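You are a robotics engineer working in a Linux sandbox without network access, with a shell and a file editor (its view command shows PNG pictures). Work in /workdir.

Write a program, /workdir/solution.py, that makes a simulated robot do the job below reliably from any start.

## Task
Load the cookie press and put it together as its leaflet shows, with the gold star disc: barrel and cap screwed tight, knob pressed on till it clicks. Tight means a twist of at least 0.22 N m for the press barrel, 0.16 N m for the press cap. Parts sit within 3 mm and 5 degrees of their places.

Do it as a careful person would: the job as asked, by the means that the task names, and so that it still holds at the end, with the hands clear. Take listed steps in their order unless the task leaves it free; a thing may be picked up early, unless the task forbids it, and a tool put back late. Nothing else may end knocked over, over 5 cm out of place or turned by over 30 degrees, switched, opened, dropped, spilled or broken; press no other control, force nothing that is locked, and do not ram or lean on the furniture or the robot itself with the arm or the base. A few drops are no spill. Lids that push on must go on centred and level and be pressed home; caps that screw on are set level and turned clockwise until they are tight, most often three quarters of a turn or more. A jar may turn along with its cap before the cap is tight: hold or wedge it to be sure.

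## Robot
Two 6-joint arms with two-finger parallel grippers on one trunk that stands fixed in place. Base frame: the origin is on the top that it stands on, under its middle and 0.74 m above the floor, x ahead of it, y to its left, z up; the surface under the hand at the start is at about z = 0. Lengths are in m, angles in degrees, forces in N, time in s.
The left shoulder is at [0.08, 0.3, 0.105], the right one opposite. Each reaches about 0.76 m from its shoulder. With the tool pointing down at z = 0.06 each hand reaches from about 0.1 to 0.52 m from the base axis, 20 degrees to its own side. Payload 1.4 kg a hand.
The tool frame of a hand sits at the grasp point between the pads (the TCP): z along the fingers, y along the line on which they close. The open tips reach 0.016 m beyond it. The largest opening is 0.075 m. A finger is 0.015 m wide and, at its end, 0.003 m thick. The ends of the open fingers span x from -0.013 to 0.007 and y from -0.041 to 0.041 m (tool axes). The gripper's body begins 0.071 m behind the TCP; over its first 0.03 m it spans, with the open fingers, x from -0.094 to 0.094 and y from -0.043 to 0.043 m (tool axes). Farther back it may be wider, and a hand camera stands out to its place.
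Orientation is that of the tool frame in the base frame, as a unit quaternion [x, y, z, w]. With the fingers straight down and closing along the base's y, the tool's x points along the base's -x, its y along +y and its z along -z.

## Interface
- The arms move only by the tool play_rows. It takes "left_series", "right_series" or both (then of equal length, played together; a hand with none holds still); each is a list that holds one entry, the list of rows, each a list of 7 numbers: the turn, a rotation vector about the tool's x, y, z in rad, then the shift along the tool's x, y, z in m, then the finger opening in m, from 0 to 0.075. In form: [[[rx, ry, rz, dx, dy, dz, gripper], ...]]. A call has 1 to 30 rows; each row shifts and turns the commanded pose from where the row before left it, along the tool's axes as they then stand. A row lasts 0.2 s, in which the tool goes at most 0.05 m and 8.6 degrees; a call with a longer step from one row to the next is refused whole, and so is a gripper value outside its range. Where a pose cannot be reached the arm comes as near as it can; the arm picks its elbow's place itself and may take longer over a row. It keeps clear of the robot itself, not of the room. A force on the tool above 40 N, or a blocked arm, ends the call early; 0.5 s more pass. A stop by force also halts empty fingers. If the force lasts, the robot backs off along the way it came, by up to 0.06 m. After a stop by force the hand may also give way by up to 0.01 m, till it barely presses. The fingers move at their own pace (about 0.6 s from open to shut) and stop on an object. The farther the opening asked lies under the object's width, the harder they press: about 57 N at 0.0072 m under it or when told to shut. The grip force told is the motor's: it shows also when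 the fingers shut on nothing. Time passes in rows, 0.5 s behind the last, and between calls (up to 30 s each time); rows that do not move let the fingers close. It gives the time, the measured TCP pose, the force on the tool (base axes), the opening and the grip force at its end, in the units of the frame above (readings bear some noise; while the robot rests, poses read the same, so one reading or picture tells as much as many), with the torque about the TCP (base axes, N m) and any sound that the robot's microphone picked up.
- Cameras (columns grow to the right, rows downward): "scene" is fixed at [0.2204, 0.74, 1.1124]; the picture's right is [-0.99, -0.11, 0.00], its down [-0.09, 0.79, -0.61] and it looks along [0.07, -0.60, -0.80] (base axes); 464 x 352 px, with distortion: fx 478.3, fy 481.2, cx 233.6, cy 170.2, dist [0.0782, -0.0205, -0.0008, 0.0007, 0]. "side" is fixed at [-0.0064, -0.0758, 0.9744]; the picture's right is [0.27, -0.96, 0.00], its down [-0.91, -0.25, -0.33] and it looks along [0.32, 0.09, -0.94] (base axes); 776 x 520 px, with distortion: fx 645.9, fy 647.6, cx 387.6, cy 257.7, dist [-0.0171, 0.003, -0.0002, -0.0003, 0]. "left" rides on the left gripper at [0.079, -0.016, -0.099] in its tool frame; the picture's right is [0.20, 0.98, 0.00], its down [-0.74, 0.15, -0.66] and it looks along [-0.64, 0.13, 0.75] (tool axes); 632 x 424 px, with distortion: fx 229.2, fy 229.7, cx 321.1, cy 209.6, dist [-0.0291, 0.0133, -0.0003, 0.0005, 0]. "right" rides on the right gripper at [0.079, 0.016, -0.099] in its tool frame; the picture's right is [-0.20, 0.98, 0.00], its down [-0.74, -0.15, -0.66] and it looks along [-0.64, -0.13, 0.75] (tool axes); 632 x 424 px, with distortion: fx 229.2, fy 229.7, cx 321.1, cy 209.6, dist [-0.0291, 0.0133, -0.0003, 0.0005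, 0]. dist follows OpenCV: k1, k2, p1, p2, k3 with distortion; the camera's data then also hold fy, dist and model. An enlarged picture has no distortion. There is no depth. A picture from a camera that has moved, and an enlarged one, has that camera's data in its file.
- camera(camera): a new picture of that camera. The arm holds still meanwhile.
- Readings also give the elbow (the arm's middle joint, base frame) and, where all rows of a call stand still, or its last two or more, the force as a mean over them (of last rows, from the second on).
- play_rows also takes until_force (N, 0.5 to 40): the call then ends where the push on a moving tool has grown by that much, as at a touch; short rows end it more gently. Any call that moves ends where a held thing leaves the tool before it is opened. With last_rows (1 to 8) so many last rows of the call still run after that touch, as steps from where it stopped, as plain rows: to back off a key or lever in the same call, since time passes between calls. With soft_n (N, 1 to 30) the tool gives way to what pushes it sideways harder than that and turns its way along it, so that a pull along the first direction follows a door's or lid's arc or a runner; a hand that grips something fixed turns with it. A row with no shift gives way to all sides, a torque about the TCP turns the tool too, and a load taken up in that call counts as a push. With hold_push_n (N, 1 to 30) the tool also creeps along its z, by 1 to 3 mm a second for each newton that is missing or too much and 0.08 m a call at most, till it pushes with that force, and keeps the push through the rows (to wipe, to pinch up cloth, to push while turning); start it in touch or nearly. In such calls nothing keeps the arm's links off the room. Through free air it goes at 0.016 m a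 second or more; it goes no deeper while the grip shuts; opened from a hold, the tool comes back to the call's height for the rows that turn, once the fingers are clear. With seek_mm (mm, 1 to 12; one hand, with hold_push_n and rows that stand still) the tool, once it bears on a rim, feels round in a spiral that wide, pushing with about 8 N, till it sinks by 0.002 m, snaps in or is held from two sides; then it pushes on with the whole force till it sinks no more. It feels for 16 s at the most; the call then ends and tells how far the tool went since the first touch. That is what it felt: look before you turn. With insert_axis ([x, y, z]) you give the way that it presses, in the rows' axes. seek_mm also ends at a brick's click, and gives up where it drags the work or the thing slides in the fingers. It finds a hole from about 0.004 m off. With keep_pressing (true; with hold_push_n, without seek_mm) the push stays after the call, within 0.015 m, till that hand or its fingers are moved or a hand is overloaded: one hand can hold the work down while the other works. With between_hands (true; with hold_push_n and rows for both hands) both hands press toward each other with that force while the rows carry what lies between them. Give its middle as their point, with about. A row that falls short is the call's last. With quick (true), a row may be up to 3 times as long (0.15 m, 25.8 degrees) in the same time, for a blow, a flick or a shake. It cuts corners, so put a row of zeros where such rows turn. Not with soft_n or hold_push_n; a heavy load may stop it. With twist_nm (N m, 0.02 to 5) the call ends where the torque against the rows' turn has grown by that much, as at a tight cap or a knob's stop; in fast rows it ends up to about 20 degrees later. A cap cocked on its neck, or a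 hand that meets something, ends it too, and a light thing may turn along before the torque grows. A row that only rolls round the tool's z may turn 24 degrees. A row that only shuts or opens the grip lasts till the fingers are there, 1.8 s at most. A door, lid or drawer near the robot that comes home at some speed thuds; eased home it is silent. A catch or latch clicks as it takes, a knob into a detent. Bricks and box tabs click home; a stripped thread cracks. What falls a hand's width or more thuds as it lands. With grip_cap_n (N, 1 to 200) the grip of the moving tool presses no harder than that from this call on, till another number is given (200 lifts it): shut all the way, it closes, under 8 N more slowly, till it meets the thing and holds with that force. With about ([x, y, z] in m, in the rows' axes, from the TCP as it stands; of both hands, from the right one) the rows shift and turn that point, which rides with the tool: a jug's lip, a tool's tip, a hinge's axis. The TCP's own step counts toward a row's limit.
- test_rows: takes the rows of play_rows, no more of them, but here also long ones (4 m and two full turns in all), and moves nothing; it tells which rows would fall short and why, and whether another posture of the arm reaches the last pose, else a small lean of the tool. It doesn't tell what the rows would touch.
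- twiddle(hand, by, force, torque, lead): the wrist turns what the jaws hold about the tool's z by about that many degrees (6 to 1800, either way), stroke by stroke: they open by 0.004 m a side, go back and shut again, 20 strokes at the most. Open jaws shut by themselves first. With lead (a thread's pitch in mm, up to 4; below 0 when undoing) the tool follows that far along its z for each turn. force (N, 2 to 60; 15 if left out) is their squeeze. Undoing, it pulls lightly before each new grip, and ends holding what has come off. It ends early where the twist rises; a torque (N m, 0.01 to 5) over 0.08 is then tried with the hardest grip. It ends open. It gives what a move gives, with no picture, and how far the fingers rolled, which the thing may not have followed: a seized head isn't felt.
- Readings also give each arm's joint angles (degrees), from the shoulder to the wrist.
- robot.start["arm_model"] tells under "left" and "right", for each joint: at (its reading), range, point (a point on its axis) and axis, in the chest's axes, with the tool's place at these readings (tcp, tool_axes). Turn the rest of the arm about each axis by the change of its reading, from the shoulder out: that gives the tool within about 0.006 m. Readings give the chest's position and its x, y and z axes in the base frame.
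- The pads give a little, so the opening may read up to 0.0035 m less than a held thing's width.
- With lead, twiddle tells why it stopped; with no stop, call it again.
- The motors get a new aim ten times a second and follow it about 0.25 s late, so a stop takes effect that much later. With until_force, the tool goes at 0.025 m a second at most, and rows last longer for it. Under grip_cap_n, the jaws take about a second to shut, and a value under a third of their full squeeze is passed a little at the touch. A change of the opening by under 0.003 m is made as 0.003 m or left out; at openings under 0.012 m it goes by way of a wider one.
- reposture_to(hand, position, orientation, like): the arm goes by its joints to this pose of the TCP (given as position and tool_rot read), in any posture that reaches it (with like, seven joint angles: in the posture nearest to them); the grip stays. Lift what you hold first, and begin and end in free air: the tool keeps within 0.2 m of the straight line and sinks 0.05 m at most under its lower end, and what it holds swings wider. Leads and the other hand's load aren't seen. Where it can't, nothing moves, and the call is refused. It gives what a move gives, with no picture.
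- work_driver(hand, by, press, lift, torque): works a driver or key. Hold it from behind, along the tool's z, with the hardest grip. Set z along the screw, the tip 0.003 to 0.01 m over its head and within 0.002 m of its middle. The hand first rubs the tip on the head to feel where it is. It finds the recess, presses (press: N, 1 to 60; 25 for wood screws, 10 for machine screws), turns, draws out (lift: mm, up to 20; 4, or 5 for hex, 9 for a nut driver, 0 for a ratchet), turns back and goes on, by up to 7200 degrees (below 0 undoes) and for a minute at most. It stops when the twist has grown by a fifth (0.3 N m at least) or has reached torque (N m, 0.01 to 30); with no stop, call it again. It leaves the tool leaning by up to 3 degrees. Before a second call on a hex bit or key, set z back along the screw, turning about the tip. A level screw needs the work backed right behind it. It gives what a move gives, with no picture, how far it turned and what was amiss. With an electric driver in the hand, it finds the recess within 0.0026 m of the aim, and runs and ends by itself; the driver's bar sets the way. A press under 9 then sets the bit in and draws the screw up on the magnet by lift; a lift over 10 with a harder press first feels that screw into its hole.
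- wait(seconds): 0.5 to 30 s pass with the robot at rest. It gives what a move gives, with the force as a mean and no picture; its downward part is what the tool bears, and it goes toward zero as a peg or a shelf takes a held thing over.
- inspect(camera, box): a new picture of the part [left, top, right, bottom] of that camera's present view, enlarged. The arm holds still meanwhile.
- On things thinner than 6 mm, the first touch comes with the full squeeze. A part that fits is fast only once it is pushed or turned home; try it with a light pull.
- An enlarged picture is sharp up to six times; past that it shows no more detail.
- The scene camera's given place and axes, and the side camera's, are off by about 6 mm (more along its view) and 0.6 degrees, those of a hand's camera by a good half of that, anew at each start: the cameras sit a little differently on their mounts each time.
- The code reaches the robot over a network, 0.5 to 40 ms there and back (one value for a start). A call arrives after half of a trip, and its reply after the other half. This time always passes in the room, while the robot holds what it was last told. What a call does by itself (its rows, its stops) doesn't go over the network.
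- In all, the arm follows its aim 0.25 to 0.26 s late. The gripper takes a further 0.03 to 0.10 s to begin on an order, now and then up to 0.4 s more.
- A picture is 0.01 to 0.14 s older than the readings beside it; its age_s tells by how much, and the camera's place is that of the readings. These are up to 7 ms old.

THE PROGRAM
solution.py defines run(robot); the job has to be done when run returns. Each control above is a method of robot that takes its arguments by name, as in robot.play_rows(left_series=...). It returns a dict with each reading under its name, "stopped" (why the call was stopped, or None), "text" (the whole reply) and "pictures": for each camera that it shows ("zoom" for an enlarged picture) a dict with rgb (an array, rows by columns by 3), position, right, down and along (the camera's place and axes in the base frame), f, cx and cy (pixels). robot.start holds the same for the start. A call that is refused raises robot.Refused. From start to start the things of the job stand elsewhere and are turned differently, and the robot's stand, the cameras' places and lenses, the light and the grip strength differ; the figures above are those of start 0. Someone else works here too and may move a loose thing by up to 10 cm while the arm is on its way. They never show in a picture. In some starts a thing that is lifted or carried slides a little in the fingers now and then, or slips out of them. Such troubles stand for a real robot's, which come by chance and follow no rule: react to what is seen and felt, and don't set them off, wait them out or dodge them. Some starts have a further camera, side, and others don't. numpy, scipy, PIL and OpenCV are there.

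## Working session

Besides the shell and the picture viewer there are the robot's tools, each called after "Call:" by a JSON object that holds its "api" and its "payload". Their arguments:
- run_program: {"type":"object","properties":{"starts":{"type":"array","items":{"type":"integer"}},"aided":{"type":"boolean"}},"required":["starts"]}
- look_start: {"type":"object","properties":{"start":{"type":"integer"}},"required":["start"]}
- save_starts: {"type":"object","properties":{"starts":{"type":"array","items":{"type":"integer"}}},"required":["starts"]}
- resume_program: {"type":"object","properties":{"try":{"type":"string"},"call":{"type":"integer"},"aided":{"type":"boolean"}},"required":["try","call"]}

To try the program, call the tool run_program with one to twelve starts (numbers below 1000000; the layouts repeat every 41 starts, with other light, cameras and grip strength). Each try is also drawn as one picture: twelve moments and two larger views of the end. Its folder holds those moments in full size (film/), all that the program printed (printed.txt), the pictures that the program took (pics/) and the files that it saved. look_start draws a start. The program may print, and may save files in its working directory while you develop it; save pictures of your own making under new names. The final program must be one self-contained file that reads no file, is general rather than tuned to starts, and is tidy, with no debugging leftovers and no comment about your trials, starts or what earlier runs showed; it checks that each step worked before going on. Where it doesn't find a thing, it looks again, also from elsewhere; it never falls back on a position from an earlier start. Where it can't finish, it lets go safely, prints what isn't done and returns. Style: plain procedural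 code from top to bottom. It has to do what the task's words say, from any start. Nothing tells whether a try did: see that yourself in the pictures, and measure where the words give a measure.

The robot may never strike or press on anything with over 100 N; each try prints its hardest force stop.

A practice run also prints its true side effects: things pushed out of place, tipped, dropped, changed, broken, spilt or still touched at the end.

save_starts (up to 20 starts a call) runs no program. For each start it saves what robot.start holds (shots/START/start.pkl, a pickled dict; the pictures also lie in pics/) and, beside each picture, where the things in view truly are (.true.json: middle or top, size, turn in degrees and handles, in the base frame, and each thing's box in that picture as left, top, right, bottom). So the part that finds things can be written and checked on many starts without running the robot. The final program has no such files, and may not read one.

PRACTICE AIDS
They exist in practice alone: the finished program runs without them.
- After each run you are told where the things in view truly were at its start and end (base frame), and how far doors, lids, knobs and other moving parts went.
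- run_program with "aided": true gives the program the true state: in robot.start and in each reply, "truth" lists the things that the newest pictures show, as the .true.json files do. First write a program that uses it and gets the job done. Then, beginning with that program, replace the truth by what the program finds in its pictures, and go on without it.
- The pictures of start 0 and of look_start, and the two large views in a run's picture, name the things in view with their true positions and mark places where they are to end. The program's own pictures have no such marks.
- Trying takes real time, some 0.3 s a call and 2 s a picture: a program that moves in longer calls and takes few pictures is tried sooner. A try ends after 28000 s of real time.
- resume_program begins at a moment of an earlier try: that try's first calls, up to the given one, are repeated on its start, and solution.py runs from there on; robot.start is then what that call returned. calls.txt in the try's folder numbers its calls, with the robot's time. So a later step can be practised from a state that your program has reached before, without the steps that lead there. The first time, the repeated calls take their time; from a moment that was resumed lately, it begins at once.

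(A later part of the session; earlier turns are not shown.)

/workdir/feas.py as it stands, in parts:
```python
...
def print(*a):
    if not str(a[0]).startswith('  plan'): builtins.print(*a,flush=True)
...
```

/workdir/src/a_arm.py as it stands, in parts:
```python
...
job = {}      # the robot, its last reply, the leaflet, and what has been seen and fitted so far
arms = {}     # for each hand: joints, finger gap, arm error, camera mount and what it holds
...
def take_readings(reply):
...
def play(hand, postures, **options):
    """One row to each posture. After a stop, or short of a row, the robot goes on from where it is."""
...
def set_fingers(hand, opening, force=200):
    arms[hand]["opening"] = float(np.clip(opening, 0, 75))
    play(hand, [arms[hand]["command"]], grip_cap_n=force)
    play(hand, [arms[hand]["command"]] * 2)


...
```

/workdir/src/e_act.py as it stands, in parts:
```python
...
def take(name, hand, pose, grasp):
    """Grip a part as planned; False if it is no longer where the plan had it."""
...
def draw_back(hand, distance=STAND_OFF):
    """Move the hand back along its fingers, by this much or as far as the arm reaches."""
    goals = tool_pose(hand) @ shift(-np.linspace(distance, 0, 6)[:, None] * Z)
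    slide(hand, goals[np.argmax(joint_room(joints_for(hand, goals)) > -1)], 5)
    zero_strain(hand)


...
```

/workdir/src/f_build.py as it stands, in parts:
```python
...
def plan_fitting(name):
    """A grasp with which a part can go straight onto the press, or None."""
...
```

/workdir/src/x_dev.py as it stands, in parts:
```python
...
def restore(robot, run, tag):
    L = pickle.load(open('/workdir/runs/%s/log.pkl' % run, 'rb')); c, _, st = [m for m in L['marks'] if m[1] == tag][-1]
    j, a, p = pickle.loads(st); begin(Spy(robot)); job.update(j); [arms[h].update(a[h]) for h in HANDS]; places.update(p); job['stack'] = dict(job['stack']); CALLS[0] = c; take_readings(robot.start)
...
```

```bash
cd /workdir && cat src/g_knob.py src/h_run.py src/x_dev.py src/y_run.py; cat x_exp.py src/x_exp.py 2>/dev/null; cat mk.sh
```

```text
# ---------------------------------------------------------------- the knob

PINCH_HEIGHT, PIN_HEIGHT, KNOB_HEIGHT = 158.5, 178.0, 188.0 + LIFT
PIN_LEANS = (24, 31, 38, 45, 52)


def approaches(hand, height, leans, rises):
    """Poses, in the frame of the press, for taking hold of its axis at this height; their costs."""
    grasps = (spin(Z, ROLLS) @ grasp_poses(height, np.array(leans))[:, None]).reshape(-1, 4, 4)
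    tools = places["foot"] @ grasps
    stages = [shift(rise * Z) @ tools @ shift(-back * Z) for rise in rises for back in (0, STAND_OFF)]
    return grasps, posture_costs(hand, stages, 36) + job["failures"] * job["random"].uniform(0, 0.3, len(tools))


def cheapest(grasps, costs):
    if np.isinf(costs.min()):
        raise Trouble("there is no way to get at the press")
    return grasps[costs.argmin()]


def plan_pinch():
    """The left hand's hold on the rod that leaves the right hand the most room for pin and knob."""
    pinches, costs = approaches("left", PINCH_HEIGHT, (82, 90), (0,))
    for k in np.flatnonzero(np.isfinite(costs)):
        arms["left"]["post"] = joints_for("left", places["foot"] @ pinches[k])
        costs[k] += approaches("right", PIN_HEIGHT, PIN_LEANS, (0, LIFT))[1].min()
        costs[k] += 2 * approaches("right", KNOB_HEIGHT, (31, 38), (0, 33))[1].min()
    arms["left"]["post"] = posture("left", PARKED)
    return cheapest(pinches, costs)


def close_in(hand, grasp, shape, width, force):
    """Bring the fingers to a pose in the frame of the press, looking on the way, and shut them."""
    for distance in (22, 0):
        look_at_press(hand, shape, 3)
        slide(hand, places["foot"] @ grasp @ shift(-distance * Z), 1.0, 6)
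    set_fingers(hand, 0, force)
    if not -4 < arms[hand]["gap"] - width < 4:
        raise Trouble(f"the plunger is not in the {hand} hand's fingers")


def hold_plunger_up(pinch):
    """The right hand lifts the plunger by its pin, and the left pinches the rod above the collar."""
    pin = cheapest(*approaches("right", PIN_HEIGHT, PIN_LEANS, (0, LIFT)))
    arms["left"]["post"] = joints_for("left", places["foot"] @ pinch @ shift(-STAND_OFF * Z))
    travel("left", arms["left"]["post"])
    travel("right", joints_for("right", places["foot"] @ pin @ shift(-STAND_OFF * Z)))
    set_fingers("right", 30)
    close_in("right", pin, (CAP, COLLAR, ROD), 7.5, 30)
    slide("right", shift(LIFT * Z) @ tool_pose("right"), 1.0, 5)
    close_in("left", pinch, (CAP,), 10.8, 200)
    relax("left")
    arms["left"]["post"], job["free"] = arms["left"]["joints"], ("right",)
    job["stack"]["plunger"] += LIFT
    set_press(places["foot"])
    relax("right")
    set_fingers("right", 30)
    draw_back("right")


def let_go_of_rod():
    relax("left")
    set_fingers("left", 36)
    arms["left"]["post"], job["free"] = posture("left", PARKED), HANDS
    job["stack"]["plunger"] = STEPS["plunger"][0]
    draw_back("left")


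def press_home(hand):
    """Push the held knob down, harder and harder, till it is heard to click."""
    joints, point = arms[hand]["joints"], origin(held_pose(hand))
    for force in range(4, 40, 3):
        stopped = drive(hand, [pushing(hand, joints, point, -force * Z)], 3)
        if any(sound in str(job["reply"].get("heard")) for sound in ("snap", "click")):
            print("  click at", force, load_at(hand, point))  # DEV
            relax(hand)
            return
        if stopped:
            break
    raise Trouble("the knob did not click")


def fit_knob(name):
    """Pressing the knob on would crush the dough, so the left hand takes the push off the plunger."""
    for _ in range(6):
        set_fingers("left", 36)
        pinch = plan_pinch()
        if name not in places:
            search(name)
        arms["left"]["post"], job["free"] = joints_for("left", places["foot"] @ pinch), ("right",)
        is_ready = origin(places[name])[2] < 100 and plan_fitting(name) is not None
        if is_ready:
            break
        arms["left"]["post"], job["free"] = posture("left", PARKED), HANDS
        stand_up(name)
    else:
        raise Trouble("the right hand can't get at the knob")
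    hold_plunger_up(pinch)
    press_home(set_on(name))
    job["stack"][name] = STEPS[name][0]
    let_go_of_rod()
    lower("right", tool_pose("right"), LIFT)
    release("right")
    draw_back("right")
    if not abs(height_over_seat("right", name)) < 3.5:
        print("the knob clicked, but is not seen at its height")


# ---------------------------------------------------------------- the job

def get_clear(hand, name):
    """Open the fingers and draw back or, with the part still in them, lift it off the press."""
    relax(hand)
    if arms[hand]["held"] and name not in job["stack"] and attempt(look_at_held, hand, (3, 8)):
        seat, mouth = STEPS[name][:2]
        bottom = origin(inv(places["foot"]) @ held_pose(hand))
        if name in TWISTS and norm(bottom[:2]) < 5 and bottom[2] < seat + THREAD + 2:
            add_to_press(name)  # its thread has caught, and it would take the press along
        else:
            if is_at_press(hand) and bottom[2] < mouth + 15:
                slide(hand, shift((mouth + 22 - bottom[2]) * Z) @ tool_pose(hand), 5)
            return
    arms[hand]["held"] = None
    set_fingers(hand, max(opening_for(name), arms[hand]["opening"]))
    if clearance(hand, arms[hand]["joints"], arms[hand]["gap"]) < 20:
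        draw_back(hand)


def is_at_press(hand):
    return norm((origin(tool_pose(hand)) - origin(places["foot"]))[:2]) < 80


def find_press():
    search("foot")
    set_press(places["foot"])


def check_press(hand):
    """Make sure of where the press stands, and search for it if it has been moved."""
    shape = (CAP,) if "cap" in job["stack"] else (MOUTH,) if "barrel" in job["stack"] else (FOOT,)
    if attempt(look_at_press, hand, shape, 5):
        return True
    find_press()
    return False


def visit_press(hand):
    for _ in range(2):
        view = cheapest(*approaches(hand, extent(tuple(job["stack"].items()))[1] + 10, (17, 24, 31, 38), (0,)))
        travel(hand, joints_for(hand, places["foot"] @ view @ shift(-STAND_OFF * Z)))
        if check_press(hand):
            return
    raise Trouble("the press is lost from sight")


def recover(name):
    """After trouble, get back to empty hands and see what has become of the press and the part."""
    hand = job["busy"]
    was_at_press = is_at_press(hand)
    attempt(get_clear, hand, name)
    if job["free"] != HANDS:
        attempt(let_go_of_rod)
    if arms[hand]["held"]:
        put_down(hand)
    if was_at_press:
        visit_press(hand)
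        if name not in places and is_seated(hand, name):
            add_to_press(name)
            if name == "knob":  # it sits on the pin, but has not clicked
                del job["stack"][name]


def fit(name):
    """Do one step of the leaflet, trying again after trouble; whether it is done."""
    step = fit_knob if name == "knob" else fit_screwed if name in TWISTS else fit_loose
    for job["failures"] in range(6):
        if not any(arms[hand]["held"] for hand in HANDS) and attempt(step, name):
            return True
        attempt(recover, name)
        if name in job["stack"] and name not in TWISTS:
            return True
    return False


def let_go(hand):
    """Lower what the hand holds till it bears on something, and open the fingers."""
    relax(hand)
    lower(hand, tool_pose(hand), max(lowest_point(arms[hand]["held"][0], held_pose(hand)), 0) + 4)
    release(hand)
    draw_back(hand)


def park(hand):
    if arms[hand]["held"]:
        attempt(let_go, hand)
    job["busy"], arms[hand]["post"] = hand, posture(hand, PARKED)
    travel(hand, arms[hand]["post"])


def run(robot):
    begin(robot)
    to_do = list(STEPS)
    if attempt(survey) and ("foot" in places or attempt(find_press)):
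        set_press(places["foot"])
        mark("surveyed")  # DEV
        while to_do and fit(to_do[0]):
            mark(to_do[0])  # DEV
            to_do.pop(0)
    for hand in sorted(HANDS, key=lambda hand: hand != job["busy"]):
        attempt(park, hand)
    print("not done: " + ", ".join(to_do) if to_do else "the cookie press is loaded and put together")


# ---- development only
import pickle, time, traceback
np.set_printoptions(precision=2, suppress=True, linewidth=200)
LOG = {"pics": [], "plays": [], "marks": []}
CALLS = [0]
import builtins
DEVLOG = open('dev.txt', 'w')
def print(*a):
    builtins.print(*a, file=DEVLOG, flush=True)
    if not str(a[0]).startswith((' ', '==')): builtins.print('[%d]' % CALLS[0], *a)
class Spy:
    def __init__(s, r): s.r = r; s.start = r.start; s.Refused = r.Refused
    def __getattr__(s, k):
        f = getattr(s.r, k)
        def g(**kw):
            CALLS[0] += 1; r = f(**kw)
            if k == 'inspect':
                z = r['pictures']['zoom']; h = kw['camera']
                LOG['pics'].append(dict(call=CALLS[0], hand=h, box=kw['box'], q=arms[h]['joints'], gap=arms[h]['gap'], f=z['f'], cx=z['cx'], cy=z['cy'], tag=job.get('tag'), foot=places.get('foot'), held=arms[h]['held'], by=[f.name for f in traceback.extract_stack()[-7:-1]]))
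            else:
                LOG['plays'].append((CALLS[0], k, kw, {a: b for a, b in r.items() if a != 'pictures'}))
                if r.get('stopped') or r.get('heard') or 'short' in r.get('text', '') and k != 'test_rows': print('  [%d] %s | %s' % (CALLS[0], r.get('stopped'), notes(r)))
            return r
        return g
def mark(tag):
    job['tag'] = tag
    st = pickle.dumps(({k: v for k, v in job.items() if k not in ('robot', 'reply')}, arms, places))
    LOG['marks'].append((CALLS[0], tag, st)); print('== call', CALLS[0], tag, 'cpu %.0f' % time.process_time())
def dump(): pickle.dump(LOG, open('log.pkl', 'wb'))
def restore(robot, run, tag):
    L = pickle.load(open('/workdir/runs/%s/log.pkl' % run, 'rb')); c, _, st = [m for m in L['marks'] if m[1] == tag][-1]
    j, a, p = pickle.loads(st); begin(Spy(robot)); job.update(j); [arms[h].update(a[h]) for h in HANDS]; places.update(p); job['stack'] = dict(job['stack']); CALLS[0] = c; take_readings(robot.start)
def show(hand, tag=''):
    r = job['reply']; T = tool_pose(hand)
    print('   ', tag, 'tcp', origin(T).round(1), 'Fz', r[hand + '_ft_force'][2], 'Mz', r[hand + '_wrist_torque'][2], 'load', load_at(hand, origin(T, PAD)), notes(r))
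def peek(point, half=22, cam='scene'):
    p = job['robot'].r.start['pictures'].get(cam) if 'pictures' in job['robot'].r.start else None
    c = dict(scene=([220.4, 740, 1112.4], [-0.99, -0.11, 0], [-0.09, 0.79, -0.61], [0.07, -0.6, -0.8], 479, 233.6, 170.2), side=([-6.4, -75.8, 974.4], [.27, -.96, 0], [-.91, -.25, -.33], [.32, .09, -.94], 646, 387.6, 257.7))[cam]
    d = np.array(point) - c[0]; z = d @ c[3]; u, v = c[5] + c[4] * (d @ c[1]) / z, c[6] + c[4] * (d @ c[2]) / z
    CALLS[0] += 1; z = job['robot'].r.inspect(camera=cam, box=[int(u - 1.4 * half), int(v - half), int(u + 1.4 * half), int(v + half)])['pictures']['zoom']
    cv2.imwrite('peek%04d.png' % CALLS[0], z['rgb'][:, :, ::-1])
def notes(r): return ' / '.join(l for l in r['text'].split('\n') if not l.startswith(('time:', 'left_', 'right_', 'chest')) and 'joints allow' not in l)[:260]
real_run = run
def run(robot):
    try: real_run(Spy(robot))
    except Exception: print(traceback.format_exc()[-700:])
    mark('end'); dump()
def run(robot):
    try:
        restore(robot, '044_start27', 'brown dough')
        name = 'cream dough'
        hand, pose, grasp = plan_fitting(name)
        global grip
        grip = lambda hand, name: None
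        take(name, hand, pose, grasp)
        def close(openings, cap):
            out = []
            for o in openings:
                t = job['reply']['time']
                arms[hand]['opening'] = float(o)
                s = play(hand, [arms[hand]['command']], grip_cap_n=cap)
                r = job['reply']
                out.append('%.1f/%.1fN%s %.1fs' % (arms[hand]['gap'], r[hand + '_grasp_force'], '!' if s else '', r['time'] - t))
            r = take_readings(job['robot'].wait(seconds=1.0))
            builtins.print(cap, ' '.join(out), '-> %.1f %.1f' % (arms[hand]['gap'], r[hand + '_grasp_force']))
            set_fingers(hand, 57, 20)
        for k in range(7): close((43, 39, 35), 20)
        for k in range(7): close((43, 39, 35), 5)
        for k in range(4): close((42, 35), 5)
        for k in range(4): close((35,), 5)
        for k in range(6): close((35,), 20)
    except Exception: print(traceback.format_exc()[-900:])
cat src/[a-w]_*.py src/x_dev.py ${1:-src/y_run.py} > solution.py; python3 -m py_compile solution.py
```

```bash
cd /workdir && cat src/d_plan.py
```

```text
# ---------------------------------------------------------------- keeping clear

# Balls that enclose a link, with some room to spare: x, y, z and radius in the link's frame.
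UPPER_BALLS = np.array([(0, 0, z, 45) for z in (0, 70, 140, 205, 264)])
FORE_BALLS = np.array([(-45, 0, 50, 50), (-35, 0, 120, 42), (-18, 0, 190, 42), (0, 0, 252, 50)])
WRIST_BALLS = np.array([(0, 0, 74, 48), (-45, 0, 74, 42), (-80, 0, 74, 42)])
PALM_BALLS = np.array([(-44, 0, -135, 42), (-44, 0, -100, 42), (20, 0, -112, 22), (48, 0, -112, 22)]
                      + [(x, y, -74, 24) for x in (-80, -44, -8) for y in (-30, 0, 30)])
FINGER_BALLS = np.array([(5, 1.5, 13.5, 2.5), (-5, 1.5, 13.5, 2.5), (4, 2.5, 4, 4), (-12, 2.5, 2, 4),
                         (2, 4, -10, 6.5), (-14, 4, -12, 6.5), (-27, 4, -12, 6.5), (-2, 10, -28, 11),
                         (-22, 10, -30, 11), (-41, 10, -30, 11), (-5, 14, -48, 15), (-33, 14, -50, 15),
                         (-60, 14, -48, 15), (-84, 14, -58, 15)])
STAND_BALLS = np.array([(60, 300, z, 62) for z in (60, 110)]
                       + [(-10, 0, z, 52) for z in (30, 75)] + [(-50, 0, z, 55) for z in range(120, 500, 80)])
BASE_PLATE = np.array([(24, 200, -50), (94, 400, 53)])  # two corners of the space over the left one
BOARD = np.array([125.0, 85.0, 10.0])
WALL = 690.0
LEAFLET_WIDTH, LEAFLET_LENGTH, LEAFLET_LEAN = 420.0, 300.0, 28.0


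def arm_balls(hand, joints, gap):
    """Centres and radii of the balls about an arm, from the shoulder out to what it holds."""
    upper, fore, wrist, tool = true_links(hand, joints)
    fingers = FINGER_BALLS + [0, gap / 2, 0, 0]
    on_tool = [PALM_BALLS, [(*origin(MOUNT[hand]), 36)], fingers, fingers * [1, -1, 1, 1]]
    if arms[hand]["held"]:
        name, grasp = arms[hand]["held"]
        heights = np.linspace(8, LENGTH[name] - 8, int(LENGTH[name] / 25) + 1)
        on_tool.append([(*origin(grasp, height), RADIUS[name] + 2) for height in heights])
    groups = ((upper, UPPER_BALLS), (fore, FORE_BALLS), (wrist, WRIST_BALLS), (tool, np.vstack(on_tool)))
    return (np.concatenate([apply(link, balls[:, :3]) for link, balls in groups], axis=-2),
            np.concatenate([balls[:, 3] for link, balls in groups]))


@lru_cache(maxsize=None)
def distances_around(name):
    """The distance from a part, holes left out, as a map over height and radius in mm."""
    inside = np.zeros((330, 140), np.uint8)
    cv2.fillPoly(inside, [np.int32(16 * (np.array(SECTIONS[name])[:, :2] + [0, 110]))], 1, shift=4)
    inside = np.maximum.accumulate(inside[:, ::-1], axis=1)[:, ::-1]
    return cv2.distanceTransform(np.uint8(inside == 0), cv2.DIST_L2, 5)


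def box_distance(pose, low, high, points):
    local = apply(inv(pose), points)
    outside = np.maximum(low - local, local - high)
    return norm(np.maximum(outside, 0), axis=-1) + np.minimum(outside.max(axis=-1), 0)


def ball_distance(centres, radii, points):
    return (cdist(points.reshape(-1, 3), centres) - radii).min(axis=1).reshape(points.shape[:-1])


def room_at(points):
    """The distance from these points to the things on the table."""
    room = WALL - points[..., 0]
    for name, pose in places.items():
        local = apply(inv(pose), points)
        row = np.clip(local[..., 2] + 110.5, 0, 329).astype(int)
        column = np.clip(np.hypot(local[..., 0], local[..., 1]) + 0.5, 0, 139).astype(int)
        room = np.minimum(room, distances_around(name)[row, column])
    for pose in job["boards"]:
        room = np.minimum(room, box_distance(pose, -BOARD - 3, BOARD + [3, 3, 0], points))
    if job["leaflet"] is not None:
        half = LEAFLET_WIDTH / 2 + 6
        room = np.minimum(room, box_distance(job["leaflet"], (0, -half, -300), (300, half, LEAFLET_LENGTH + 6), points))
    return room


def room_around(hand, joints, gap):
    """The distance from each ball of this arm to anything else, for one posture or many."""
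    centres, radii = arm_balls(hand, joints, gap)
    room = np.minimum(centres[..., 2], room_at(centres))
    upper, fore = len(UPPER_BALLS), len(UPPER_BALLS) + len(FORE_BALLS)
    other = other_hand(hand)
    outer, other_arm = centres[..., upper:, :], arm_balls(other, arms[other]["post"], arms[other]["gap"])
    mirrored = outer * [1, 0, 1] + abs(outer) * Y
    body = np.minimum(ball_distance(STAND_BALLS[:, :3], STAND_BALLS[:, 3], mirrored),
                      box_distance(np.eye(4), *BASE_PLATE, mirrored) - 9)
    body += np.maximum(radii[upper:] - 22, 0)  # the body's own outline has room to spare for these
    room[..., upper:] = np.minimum.reduce([room[..., upper:], body, ball_distance(*other_arm, outer)])
    own = norm(centres[..., fore:, None, :] - centres[..., None, :upper - 1, :], axis=-1) - radii[:upper - 1]
    room[..., fore:] = np.minimum(room[..., fore:], own.min(axis=-1))
    return room - radii


def clearance(hand, joints, gap):
    return room_around(hand, joints, gap).min(axis=-1)


# ---------------------------------------------------------------- moving

# Postures of the right arm; the left arm's are their mirror images.
PARKED = (-30, -5, 92, 83, 0, 0)
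VIEWS = [(41, -17, 106, 79, -11, 42), (52, 11, 69, 81, -10, 69), (45, 6, 92, 56, -35, 100),
         (61, -9, 112, 83, 44, -79), (35, -20, 116, 79, 45, -96), (7, -7, 110, 83, 40, -99)]
BLOCKED = 2.5  # a joint that trails its command by more than this has met something
JOINT_WEIGHTS = np.array([1.0, 1.0, 0.8, 0.5, 0.5, 0.3])


def other_hand(hand):
    return HANDS[1 - HANDS.index(hand)]


def posture(hand, joints):
    return np.array(joints, float) * (1 if hand == "right" else np.array([-1, 1, 1, 1, -1, -1]))


def joint_distance(one, other):
    return norm((one - other) * JOINT_WEIGHTS, axis=-1)


def find_path(hand, goal):
    """Postures that lead to the goal clear of everything, or None."""
    start, gap = arms[hand]["joints"], arms[hand]["gap"]
    start_room, goal_room = clearance(hand, np.array([start, goal]), gap) - 1.5
    random = job["random"]
    nodes = start + random.uniform(-0.1, 1.1, (400, 1)).clip(0, 1) * (goal - start)
    nodes += random.normal(size=(400, 6)) * random.uniform(0.2, 1.5, (400, 1)) * [15, 15, 18, 22, 22, 25]
    nodes = nodes[joint_room(nodes) > 3]
    nodes = np.vstack([start, goal, nodes[clearance(hand, nodes, gap) > 18][:90]])
    lengths = joint_distance(nodes[:, None], nodes) + 5
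    checked = set()
    for _ in range(300):
        before = dijkstra(lengths, indices=1, return_predecessors=True)[1]
        if before[0] < 0:
            break
        route = [0]
        while route[-1] != 1:
            route.append(before[route[-1]])
        for one, other in set(zip(route, route[1:])) - checked:
            line = np.linspace(nodes[one], nodes[other], int(lengths[one, other] / 1.2))
            needed = np.minimum(start_room + joint_distance(line, start), goal_room + joint_distance(line, goal))
            if np.any(clearance(hand, line, gap) < np.minimum(needed, 14)):
                lengths[one, other] = lengths[other, one] = 0
                break
            checked.add((one, other))
        else:
            return list(nodes[route[1:]])
    return None


def miss(hand, goal):
    """By how many mm and degrees the tool reads off this posture."""
    move = inv(links(hand, arms[hand]["joints"])[3]) @ links(hand, goal)[3]
    return norm(origin(move)), norm(turn_of(move))


def settle(hand, goal, tolerance):
    """The joints stick short of their command, so lead it a little beyond what is missing."""
    for _ in range(6):
        distance, angle = miss(hand, goal)
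        if distance < tolerance and angle < max(tolerance, 1) or strain(hand) > BLOCKED:
            break
        drive(hand, [arms[hand]["command"] + 0.7 * (goal - arms[hand]["joints"])], 10)


def travel(hand, goal):
    """Go to a posture by a free way, with the other arm at its post."""
    other = other_hand(hand)
    if job["busy"] == other:
        travel(other, arms[other]["post"])
    job["busy"] = hand
    for _ in range(4):
        path = find_path(hand, goal)
        if path:
            stopped = drive(hand, path, 20 if arms[hand]["held"] else 30)
            if stopped and stopped != "out of reach":
                raise Trouble(f"the {hand} arm was stopped on its way: {stopped}")
            if strain(hand) < BLOCKED:
                zero_strain(hand)
            settle(hand, goal, 3)
            if miss(hand, goal)[0] < 8:
                return
            relax(hand)
    raise Trouble(f"the {hand} arm finds no way")


def straight_path(hand, goal):
    """Postures that take the tool in a straight line to this true pose."""
    start = tool_pose(hand)
    move = inv(start) @ goal
    shares = np.linspace(0, 1, int(max(norm(origin(move)) / 10, norm(turn_of(move)) / 6)) + 2)[1:]
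    path = joints_for(hand, start @ shift(shares[:, None] * origin(move)) @ spin(turn_of(move), shares))
    if joint_room(path).min() < -1:
        raise Trouble(f"the {hand} arm can't reach that far")
    return path


def slide(hand, goal, tolerance=1.5, step=12):
    """Move the tool straight to a true pose."""
    path = straight_path(hand, goal)
    stopped = drive(hand, path, step)
    if not stopped:
        settle(hand, path[-1], tolerance)
    if (stopped or strain(hand) > BLOCKED) and miss(hand, path[-1])[0] > tolerance + 2:
        relax(hand)
        raise Trouble(f"the {hand} hand did not get there: {stopped or 'it met something'}")


def survey():
    """Look over the table with both hands' cameras."""
    for hand in HANDS:
        slide(hand, shift([-25, 0, 20]) @ tool_pose(hand) @ spin(Y, -10), 5)
        drive(hand, [posture(hand, PARKED)], 30)
    overviews = []
    for hand in HANDS:
        calibrate_mount(hand)
        for view in VIEWS:
            travel(hand, posture(hand, view))
            survey_view(hand, overviews)
    find_board(overviews, ("cap", "collar"))
    find_board(overviews, ("gold disc", "silver disc", "black disc"))


def begin(robot):
    job.update(robot=robot, random=np.random.default_rng(1), leaflet=None, boards=[], sightings=[], busy=None,
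               stack={"foot": 0.0}, failures=0, free=HANDS)
    places.clear()
    for hand in HANDS:
        arms[hand] = {"error": USUAL_ERROR, "mount": MOUNT[hand], "opening": 75.0, "held": None,
                      "wood": [], "post": posture(hand, PARKED)}
    take_readings(robot.start)
    for hand in HANDS:
        arms[hand]["command"] = arms[hand]["joints"]
```

```bash
cd /workdir && ls; cat > x_exp.py <<'EOF'
def run(robot):
    try:
        restore(robot, '044_start27', 'brown dough')
        name = 'cream dough'
        hand, pose, grasp = plan_fitting(name)
        global grip
        grip = lambda hand, name: None
        take(name, hand, pose, grasp)
        def close(openings, cap):
            out = []
            for o in openings:
                t = job['reply']['time']
                arms[hand]['opening'] = float(o)
                s = play(hand, [arms[hand]['command']], grip_cap_n=cap)
                r = job['reply']
                out.append('%.1f/%.1fN%s %.1fs' % (arms[hand]['gap'], r[hand + '_grasp_force'], '!' if s else '', r['time'] - t))
            r = take_readings(job['robot'].wait(seconds=0.5))
            builtins.print(cap, ' '.join(out), '-> %.1f %.1f' % (arms[hand]['gap'], r[hand + '_grasp_force']))
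            set_fingers(hand, 57, cap)
        for k in range(16): close((43, 39, 35), 200)
    except Exception: print(traceback.format_exc()[-900:])
EOF
sh mk.sh x_exp.py
```

```text
__pycache__
a3.py
a4.py
cal1.py
cal2.py
cal3.py
cal4.py
cover.py
e1.py
e10.py
e11.py
e12.py
e2.py
e3.py
e4.py
e5.py
e6.py
e7.py
e8.py
e9.py
ed.py
emap.py
f1.txt
f2.txt
feas.py
feas2.py
fing.py
fing2.py
fit0.py
lag1.py
lag2.py
lag3.py
lib0.py
mk.sh
mont.py
my
off.py
pics
pics.py
runs
shape1.py
shape2.py
shots
solution.py
src
start0
t1.py
t10.py
t11.py
t12.py
t13.py
t14.py
t15.py
t16.py
t17.py
t18.py
t19.py
t2.py
t20.py
t21.py
t22.py
t23.py
t24.py
t25.py
t26.py
t27.py
t28.py
t29.py
t3.py
t30.py
t31.py
t32.py
t33.py
t34.py
t35.py
t36.py
t37.py
t38.py
t39.py
t4.py
t40.py
t41.py
t42.py
t43.py
t44.py
t45.py
t46.py
t47.py
t5.py
t6.py
t7.py
t8.py
t9.py
tab.py
tab2.py
trace.py
truth.pkl
x_exp.py
```

Call:
{"api": "resume_program", "payload": {"try": "044_start27", "call": 400}}

```text
start 27: the program ran to its end; ended at 520 s after 106 calls; force stops 0; side effects: press vanilla broken; picture: runs/046_start27/film.png
truly, at the start (base frame, m): cookie press foot middle [0.342, -0.05, 0.017], turned -55.0 degrees; gold star disc middle [0.292, 0.121, 0.02], turned -91.0 degrees; brown dough round middle [0.233, 0.262, 0.017], turned 171.0 degrees; cream dough round middle [0.331, 0.205, 0.022], turned 27.0 degrees; pink dough round middle [0.304, 0.288, 0.012], turned -84.0 degrees; press plunger middle [0.454, -0.296, 0.042], turned -106.0 degrees; orange stop collar middle [0.3, -0.28, 0.017], turned -90.0 degrees; press barrel middle [0.215, -0.097, 0.029], turned 96.0 degrees; press cap middle [0.349, -0.194, 0.018], turned -135.0 degrees; plunger knob middle [0.207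, -0.339, 0.015], turned 43.0 degrees; press parts board middle [0.305, -0.23, 0.005], turned -90.0 degrees; black cross disc middle [0.374, 0.12, 0.02], turned -91.0 degrees; dough board middle [0.293, 0.161, 0.009], turned -91.0 degrees; silver sun disc middle [0.21, 0.122, 0.02], turned -91.0 degrees; cookie press leaflet middle [0.559, -0.006, 0.133], turned -87.0 degrees
truly, at the end (base frame, m): cookie press foot middle [0.343, -0.045, 0.017], turned -70.0 degrees; brown dough round middle [0.343, -0.046, 0.036], turned 53.0 degrees; cream dough round middle [0.33, 0.205, 0.022], turned 21.0 degrees; pink dough round middle [0.304, 0.288, 0.012], turned -84.0 degrees; press plunger middle [0.454, -0.296, 0.042], turned -106.0 degrees; orange stop collar middle [0.3, -0.28, 0.017], turned -90.0 degrees; press barrel middle [0.343, -0.045, 0.076], turned -128.0 degrees; press cap middle [0.349, -0.194, 0.018], turned -135.0 degrees; plunger knob middle [0.207, -0.339, 0.015], turned 43.0 degrees; dough board middle [0.293, 0.161, 0.009], turned -91.0 degrees; black cross disc middle [0.374, 0.12, 0.02], turned -91.0 degrees; silver sun disc middle [0.21, 0.122, 0.02], turned -91.0 degrees; press parts board middle [0.305, -0.23, 0.005], turned -90.0 degrees; cookie press leaflet middle [0.559, -0.006, 0.133], turned -87.0 degrees
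200 43.5/0.1N 0.9s 39.4/0.1N 0.9s 33.3/4.1N! 0.9s -> 33.3 4.5
200 43.5/0.1N 0.9s 39.4/0.0N 0.9s 33.1/4.6N! 0.9s -> 32.8 6.3
200 42.6/0.1N 0.9s 38.9/1.2N 1.3s 32.8/5.3N 0.9s -> 31.9 7.9
200 42.9/0.1N 0.9s 38.9/0.0N 1.2s 35.1/0.9N! 1.0s -> 35.1 0.7
200 42.9/0.0N 0.9s 38.9/0.1N 0.9s 34.8/1.0N! 0.9s -> 35.1 0.5
200 43.2/0.1N 1.0s 39.1/0.1N 0.9s 35.1/0.2N 1.2s -> 35.1 0.2
200 43.2/0.1N 0.9s 39.1/0.1N 1.0s 35.1/0.4N 1.5s -> 35.1 0.5
200 43.2/0.1N 1.3s 39.1/0.1N 0.9s 34.8/0.4N 1.5s -> 34.8 0.7
200 42.9/0.1N 0.7s 38.9/0.0N 1.2s 34.8/0.6N 1.3s -> 34.8 0.7
200 42.9/0.1N 0.9s 38.9/0.1N 1.2s 35.1/0.2N 1.3s -> 35.1 0.5
200 42.9/0.0N 0.9s 38.9/0.2N 0.9s 35.1/0.0N 1.2s -> 35.1 0.0
200 43.2/0.0N 0.9s 39.1/0.1N 0.9s 35.1/0.6N 5.5s -> 35.1 0.2
200 43.2/0.0N 0.9s 39.1/0.1N 0.7s 35.4/0.6N 5.5s -> 35.4 0.1
200 43.2/0.1N 0.9s 39.4/0.0N 0.7s 35.4/0.3N 0.7s -> 35.4 0.3
200 43.5/0.1N 1.0s 39.4/0.0N 0.9s 35.4/0.0N 0.7s -> 35.4 0.4
200 43.5/0.0N 1.0s 39.4/0.1N 0.9s 35.7/0.1N 1.6s -> 35.7 0.0
```

```bash
cd /workdir && cat t46.py; cat t47.py; python3 t47.py runs/044_* runs/043_* 2>&1 | head -60
```

```text
# grip readings while a dough is held
from off import *
for d in sys.argv[1:]:
    r=Run(d); M={m[1]:m[0] for m in r.marks}; prev='barrel'
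    for name in SOFT:
        if prev not in M: break
        a,b=M[prev],M.get(name,9999); prev=name; out=[]
        for c,k,kw,rep in r.plays:
            if a<c<=b:
                h='left' if 'left_series' in kw else 'right'; o=kw[h+'_series'][0][-1][6]*1000
                if 30<o<40: out.append((rep[h+'_finger_gap']*1000,rep[h+'_grasp_force']))
        out=np.array(out)
        if len(out): print(d.ljust(12),name[:5],h[0],'first',out[0],out[1],'min gap %.1f'%out[:,0].min(),'F mean %.1f max %.1f'%(out[2:,1].mean(),out[:,1].max()))
from off import *
for d in sys.argv[1:]:
    r=Run(d); M={m[1]:m[0] for m in r.marks}; prev='barrel'
    for name in SOFT:
        if prev not in M: break
        a,b=M[prev],M.get(name,9999); prev=name; last=None
        for c,k,kw,rep in r.plays:
            if a<c<=b:
                h='left' if 'left_series' in kw else 'right'; o=kw[h+'_series'][0][-1][6]*1000
                if 30<o<40:
                    print(d.ljust(12),name[:5],h[0],c,'dt %.2f'%(rep['time']-last['time']),'gap %.1f F %.1f'%(rep[h+'_finger_gap']*1000,rep[h+'_grasp_force']),1000*(np.array(rep[h+'_position'])-last[h+'_position']),bool(rep['stopped']), rep['text'][-200:] if d=='044_start27' and name[0]=='c' else ''); break
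            last=rep
Traceback (most recent call last):
  File "/workdir/t47.py", line 3, in <module>
    r=Run(d); M={m[1]:m[0] for m in r.marks}; prev='barrel'
  File "/workdir/off.py", line 52, in __init__
    s.d=glob.glob(f'/workdir/runs/{d}/')[0]; L=pickle.load(open(s.d+'log.pkl','rb')); s.pics,s.plays,s.marks=L['pics'],L['plays'],L['marks']; s.F=sorted(glob.glob(s.d+'pics/*zoom.png'),key=lambda f:int(os.path.basename(f).split('_')[0])); s.F=s.F[len(s.F)-len(s.pics):]; s.n=int(re.findall(r'start(\d+)',s.d)[0])%41
        ~~~~~~~~~~~~~~~~~~~~~~~~~~~~~~~~^^^
IndexError: list index out of range
```

```bash
cd /workdir && R=$(cd runs; ls -d 041_* 042_* 043_* 044_* | tr '\n' ' '); python3 t47.py $R 2>&1 | cut -c1-330 | awk '{print}' | head -80
```

```text
041_start11  brown l 376 dt 1.80 gap 34.8 F 3.0 [-0.9  0.  -1.9] True 
041_start11  cream l 413 dt 1.70 gap 34.8 F 3.0 [-0.3 -0.4 -0.5] True 
041_start11  pink  r 456 dt 2.00 gap 34.8 F 2.5 [ 0.  -0.3 -2.4] True 
041_start44  brown l 433 dt 2.20 gap 35.2 F 1.7 [-1.2  0.7 -2.3] False 
041_start44  cream l 470 dt 2.20 gap 35.2 F 2.3 [-0.5  0.  -1.4] True 
041_start44  pink  r 512 dt 2.10 gap 35.2 F 3.9 [-0.2 -0.6 -0.9] False 
041_start45  brown l 390 dt 2.30 gap 35.0 F 2.2 [-0.2  0.  -0.4] True 
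041_start45  cream l 425 dt 2.20 gap 35.2 F 2.3 [-0.3 -0.1 -0.8] False 
041_start45  pink  r 465 dt 1.70 gap 35.2 F 5.7 [-0.1  0.4 -0.2] False 
041_start57  brown l 389 dt 1.90 gap 35.3 F 1.7 [-0.6  0.  -1.4] False 
041_start57  cream r 431 dt 2.00 gap 35.3 F 2.2 [-0.4  0.   2.7] False 
041_start57  pink  l 471 dt 2.20 gap 35.3 F 2.0 [-0.5 -0.6 -0.5] False 
041_start6   brown l 355 dt 1.90 gap 34.7 F 2.5 [-0.1 -0.7  0.9] True 
041_start6   cream r 396 dt 1.80 gap 34.7 F 2.5 [0.5 1.8 1.3] True 
041_start6   pink  l 439 dt 1.80 gap 34.7 F 2.7 [ 0.1 -1.  -1. ] True 
041_start64  brown r 344 dt 1.80 gap 34.7 F 3.2 [0.  0.1 0. ] True 
041_start64  cream r 380 dt 2.60 gap 35.1 F 0.6 [-1.1 -0.2 -1.7] True 
041_start64  pink  l 420 dt 1.90 gap 34.7 F 2.7 [ 0.  -0.4  0.4] True 
042_start10  brown l 404 dt 1.80 gap 34.9 F 3.9 [ 1.  -0.6  0.6] False 
042_start10  cream l 441 dt 2.10 gap 35.2 F 2.7 [-0.1 -0.2  0. ] False 
042_start10  pink  l 483 dt 2.30 gap 34.9 F 2.5 [ 1.  -0.4 -0.3] True 
042_start12  brown l 385 dt 1.60 gap 34.6 F 2.3 [ 0.9 -0.6  0. ] False 
042_start12  cream r 423 dt 1.80 gap 34.6 F 2.8 [ 0.4  1.5 -1.5] True 
042_start12  pink  l 469 dt 1.70 gap 34.6 F 2.7 [0.5 0.3 0.3] True 
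042_start13  brown l 457 dt 1.60 gap 35.0 F 2.5 [-0.2  0.   0. ] False 
042_start13  cream l 504 dt 1.80 gap 34.4 F 2.3 [-0.1  0.5 -1.6] True 
042_start13  pink  l 544 dt 1.80 gap 34.7 F 2.9 [-0.8  0.6 -0.8] True 
042_start14  brown l 403 dt 2.20 gap 34.6 F 3.1 [-0.5  0.  -1. ] True 
042_start14  cream r 449 dt 2.20 gap 34.8 F 2.7 [0.  0.1 0.1] True 
042_start14  pink  l 491 dt 2.10 gap 34.6 F 3.1 [ 0.1  0.  -2.1] True 
042_start8   brown l 420 dt 1.90 gap 35.2 F 2.5 [-0.1  0.1  0.2] False 
042_start8   cream l 455 dt 2.20 gap 35.0 F 3.1 [-0.1  0.  -0.5] True 
042_start8   pink  l 489 dt 1.80 gap 35.5 F 2.6 [-0.6 -0.3 -0.7] False 
042_start9   brown r 392 dt 2.20 gap 34.6 F 2.8 [ 0.6 -0.2  0.1] True 
042_start9   cream l 431 dt 2.20 gap 34.2 F 3.0 [0.  0.  0.1] True 
042_start9   pink  l 463 dt 2.30 gap 35.2 F 2.3 [-0.1  0.2 -0.1] True 
043_start17  brown r 406 dt 1.70 gap 34.6 F 2.7 [0.2 0.  0.2] True 
043_start17  cream l 450 dt 1.90 gap 34.8 F 2.6 [0.3 0.5 0. ] True 
043_start17  pink  l 485 dt 1.80 gap 34.6 F 2.8 [-0.9  0.4 -1.5] True 
043_start18  brown l 362 dt 1.80 gap 34.6 F 2.5 [ 0.2 -1.4  0.5] True 
043_start18  cream l 401 dt 1.70 gap 34.4 F 2.6 [0.4 0.1 0.3] True 
043_start18  pink  r 439 dt 1.80 gap 34.6 F 2.8 [-0.7 -0.8 -1.7] True 
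043_start20  brown r 442 dt 2.20 gap 34.3 F 3.1 [-0.3  1.6  0.5] True 
043_start20  cream l 486 dt 2.30 gap 34.8 F 3.1 [-1.   0.9 -2. ] True 
043_start20  pink  l 526 dt 2.30 gap 34.8 F 2.4 [ 0.1 -0.7 -1. ] True 
043_start21  brown l 364 dt 1.50 gap 34.9 F 3.2 [-0.6  0.  -1.1] False 
043_start21  cream l 405 dt 2.10 gap 34.6 F 2.3 [0.4 0.3 0.5] True 
043_start21  pink  l 444 dt 1.90 gap 34.9 F 3.0 [-0.2  0.1 -1.9] True 
043_start22  brown l 374 dt 1.80 gap 35.2 F 3.7 [ 0.1  0.3 -0.1] False 
043_start22  cream l 417 dt 1.90 gap 34.7 F 2.8 [ 0.1  0.2 -0.4] False 
043_start22  pink  r 458 dt 1.90 gap 34.9 F 2.3 [-0.2  0.1 -0.4] False 
043_start24  brown l 664 dt 1.80 gap 34.7 F 2.8 [ 0.1  0.2 -0.6] True 
043_start24  cream l 700 dt 1.80 gap 34.7 F 2.8 [ 0.   0.  -1.4] True 
043_start24  pink  l 740 dt 1.80 gap 34.4 F 3.1 [-0.4  0.7 -0.5] True 
044_start25  brown l 414 dt 2.10 gap 34.9 F 2.5 [-0.3 -0.4 -0.1] True 
044_start26  brown l 392 dt 2.30 gap 34.0 F 2.9 [-0.9  0.7 -1.8] True 
044_start26  cream l 429 dt 2.00 gap 33.5 F 3.7 [-1.8 -0.4 -2.3] True 
044_start26  pink  l 465 dt 1.70 gap 35.2 F 2.9 [0.3 0.5 0. ] False 
044_start27  brown l 373 dt 2.20 gap 34.5 F 3.1 [ 0.1  0.7 -0.3] True 
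044_start27  cream l 410 dt 2.70 gap 34.8 F 1.5 [-0.2  0.4 -1. ] True position: [-0.0, -0.0001, 0.1048]
chest axes: [[1.0, 0.0, 0.0], [0.0, 1.0, 0.0], [0.0, 0.0, 1.0]]
stopped in row 1 (left hand): the held thing left the tool; the commanded pose is now the measured one
044_start27  pink  l 451 dt 1.90 gap 34.8 F 2.7 [0.1 0.2 0.1] False 
044_start28  brown r 401 dt 2.10 gap 34.2 F 2.6 [ 0.5  0.8 -0.6] True 
044_start28  cream r 438 dt 1.90 gap 35.4 F 2.4 [0.4 1.7 0. ] False 
044_start28  pink  r 479 dt 2.60 gap 35.1 F 2.7 [-0.6  0.4 -1.2] True 
044_start29  brown r 380 dt 1.80 gap 34.9 F 2.6 [-0.2 -0.1 -1.4] True 
044_start29  cream r 418 dt 1.80 gap 34.6 F 2.5 [-0.2 -0.2 -0.9] True 
044_start29  pink  r 462 dt 1.70 gap 34.6 F 3.0 [ 0.3  0.8 -0.1] True 
044_start30  brown l 376 dt 1.80 gap 34.6 F 2.5 [1.2 0.8 0.1] True 
044_start30  cream l 412 dt 1.70 gap 34.4 F 2.4 [ 0.  -0.5  0. ] True 
044_start30  pink  r 459 dt 1.70 gap 34.8 F 3.1 [-0.7  1.5 -0.1] True 
```

```bash
cd /workdir && cat > x_exp.py <<'EOF'
def run(robot):
    try:
        restore(robot, '044_start27', 'brown dough')
        global grip
        grip = lambda hand, name: None
        def close(openings, cap):
            out = []
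            for o in openings:
                t = job['reply']['time']
                arms[hand]['opening'] = float(o)
                s = play(hand, [arms[hand]['command']], grip_cap_n=cap)
                r = job['reply']
                out.append('%.1f/%.1f%s %.1fs' % (arms[hand]['gap'], r[hand + '_grasp_force'], '!' if s else '', r['time'] - t))
            txt = out[-1]
            for k in range(2):
                r = take_readings(job['robot'].wait(seconds=0.5))
                txt += ' %.1f/%.1f' % (arms[hand]['gap'], r[hand + '_grasp_force'])
            arms[hand]['opening'] = 57.0
            play(hand, [arms[hand]['command']], grip_cap_n=cap)
            return txt
        for name, steps in (('cream dough', (0,)), ('pink dough', (6.4, 3.2, 0))):
            hand, pose, grasp = plan_fitting(name)
            take(name, hand, pose, grasp)
            for g in (37, 36, 35, 34, 33, 32):
                builtins.print(name[:4], g, ' | '.join(close([g + s for s in steps], 20) for k in range(4)))
            draw_back(hand)
    except Exception: print(traceback.format_exc()[-900:])
EOF
sh mk.sh x_exp.py
```

```text
(no output)
```

Call:
{"api": "resume_program", "payload": {"try": "044_start27", "call": 400}}

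```text
start 27: the program ran to its end; ended at 704 s after 263 calls; force stops 0; side effects: none; picture: runs/047_start27/film.png
truly, at the start (base frame, m): cookie press foot middle [0.342, -0.05, 0.017], turned -55.0 degrees; gold star disc middle [0.292, 0.121, 0.02], turned -91.0 degrees; brown dough round middle [0.233, 0.262, 0.017], turned 171.0 degrees; cream dough round middle [0.331, 0.205, 0.022], turned 27.0 degrees; pink dough round middle [0.304, 0.288, 0.012], turned -84.0 degrees; press plunger middle [0.454, -0.296, 0.042], turned -106.0 degrees; orange stop collar middle [0.3, -0.28, 0.017], turned -90.0 degrees; press barrel middle [0.215, -0.097, 0.029], turned 96.0 degrees; press cap middle [0.349, -0.194, 0.018], turned -135.0 degrees; plunger knob middle [0.207, -0.339, 0.015], turned 43.0 degrees; press parts board middle [0.305, -0.23, 0.005], turned -90.0 degrees; black cross disc middle [0.374, 0.12, 0.02], turned -91.0 degrees; dough board middle [0.293, 0.161, 0.009], turned -91.0 degrees; silver sun disc middle [0.21, 0.122, 0.02], turned -91.0 degrees; cookie press leaflet middle [0.559, -0.006, 0.133], turned -87.0 degrees
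truly, at the end (base frame, m): cookie press foot middle [0.343, -0.045, 0.017], turned -70.0 degrees; brown dough round middle [0.343, -0.046, 0.036], turned 53.0 degrees; cream dough round middle [0.332, 0.204, 0.022], turned 29.0 degrees; pink dough round middle [0.305, 0.287, 0.012], turned -82.0 degrees; press plunger middle [0.454, -0.296, 0.042], turned -106.0 degrees; orange stop collar middle [0.3, -0.28, 0.017], turned -90.0 degrees; press barrel middle [0.343, -0.045, 0.076], turned -128.0 degrees; press cap middle [0.349, -0.194, 0.018], turned -135.0 degrees; plunger knob middle [0.207, -0.339, 0.015], turned 43.0 degrees; dough board middle [0.293, 0.161, 0.009], turned -91.0 degrees; silver sun disc middle [0.21, 0.122, 0.02], turned -91.0 degrees; black cross disc middle [0.374, 0.12, 0.02], turned -91.0 degrees; press parts board middle [0.305, -0.23, 0.005], turned -90.0 degrees; cookie press leaflet middle [0.559, -0.006, 0.133], turned -87.0 degrees
crea 37 38.3/9.3 1.8s 36.8/1.0 36.8/1.6 | 36.2/1.5 1.7s 36.2/1.8 36.2/2.1 | 39.4/0.0 1.7s 36.8/1.6 36.8/1.2 | 38.9/0.0 1.7s 36.2/1.7 36.2/1.3
crea 36 35.4/4.3 1.8s 35.1/2.8 35.1/2.2 | 34.5/2.4! 2.0s 34.8/2.5 34.8/3.0 | 36.0/0.6! 1.9s 36.2/0.0 36.2/0.7 | 35.7/1.1 1.8s 35.7/0.5 35.7/1.2
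crea 35 34.2/4.6 1.7s 33.9/2.1 33.9/1.3 | 33.9/2.1 1.9s 33.9/1.9 33.9/2.3 | 33.9/2.5 2.1s 33.9/2.0 33.9/1.9 | 34.2/2.2 1.9s 33.9/1.9 33.9/2.1
crea 34 33.9/1.7 2.0s 33.9/2.4 33.9/2.2 | 32.8/2.9! 2.4s 32.8/2.5 32.8/3.3 | 33.9/2.1! 2.3s 33.9/2.0 33.9/2.4 | 33.9/2.2 1.9s 33.9/2.0 33.9/2.2
crea 33 33.1/3.0! 2.4s 33.1/2.8 33.1/3.0 | 33.1/5.1 1.9s 32.5/3.8 32.5/3.4 | 32.2/4.0! 2.3s 32.2/3.3 32.2/3.8 | 33.1/2.5! 2.4s 33.1/2.9 33.1/2.8
crea 32 32.2/4.6! 2.6s 32.2/4.6 32.2/4.0 | 31.3/4.8! 2.4s 31.3/5.1 31.3/5.0 | 31.6/7.9 2.1s 31.3/5.2 31.3/5.6 | 31.3/5.1! 2.5s 31.3/5.6 31.3/5.0
pink 37 36.8/1.0! 1.0s 36.8/1.3 36.8/1.3 | 36.8/1.1! 1.0s 36.8/1.4 36.8/1.8 | 36.2/1.5 1.3s 36.2/1.2 36.2/1.5 | 35.4/2.2! 0.9s 35.4/2.5 35.4/2.5
pink 36 35.1/2.1! 0.9s 35.1/2.6 35.1/2.6 | 35.4/2.1! 1.0s 35.4/2.1 35.4/1.9 | 36.0/1.2! 1.1s 36.0/2.1 36.0/1.8 | 35.7/1.7! 1.1s 35.7/1.9 35.7/2.2
pink 35 34.8/2.8! 0.9s 34.8/2.5 34.8/2.6 | 33.9/3.0! 1.0s 33.9/3.6 33.9/3.2 | 34.8/3.2! 1.0s 34.8/3.2 34.8/3.1 | 33.9/3.2! 0.9s 33.9/3.6 33.9/3.3
pink 34 33.3/4.8! 0.8s 33.3/4.0 33.3/4.8 | 34.5/2.5 0.7s 38.9/0.1 33.6/2.7 | 32.8/3.5! 1.1s 32.8/4.3 32.8/3.8 | 33.9/2.5! 1.1s 33.9/2.6 33.9/2.0
pink 33 32.5/3.4! 0.8s 32.8/4.4 32.8/3.9 | 32.2/3.6! 1.0s 32.2/4.5 32.2/4.4 | 32.5/4.7! 0.8s 32.5/4.2 32.5/3.9 | 32.2/4.4! 0.8s 32.2/4.6 32.2/4.7
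pink 32 31.9/5.3! 0.9s 31.9/5.7 31.9/5.7 | 32.2/4.0 1.0s 32.2/4.5 32.2/5.1 | 31.6/5.7! 0.9s 31.6/5.5 31.6/5.2 | 32.2/4.6 0.9s 32.2/4.9 32.2/4.8
```

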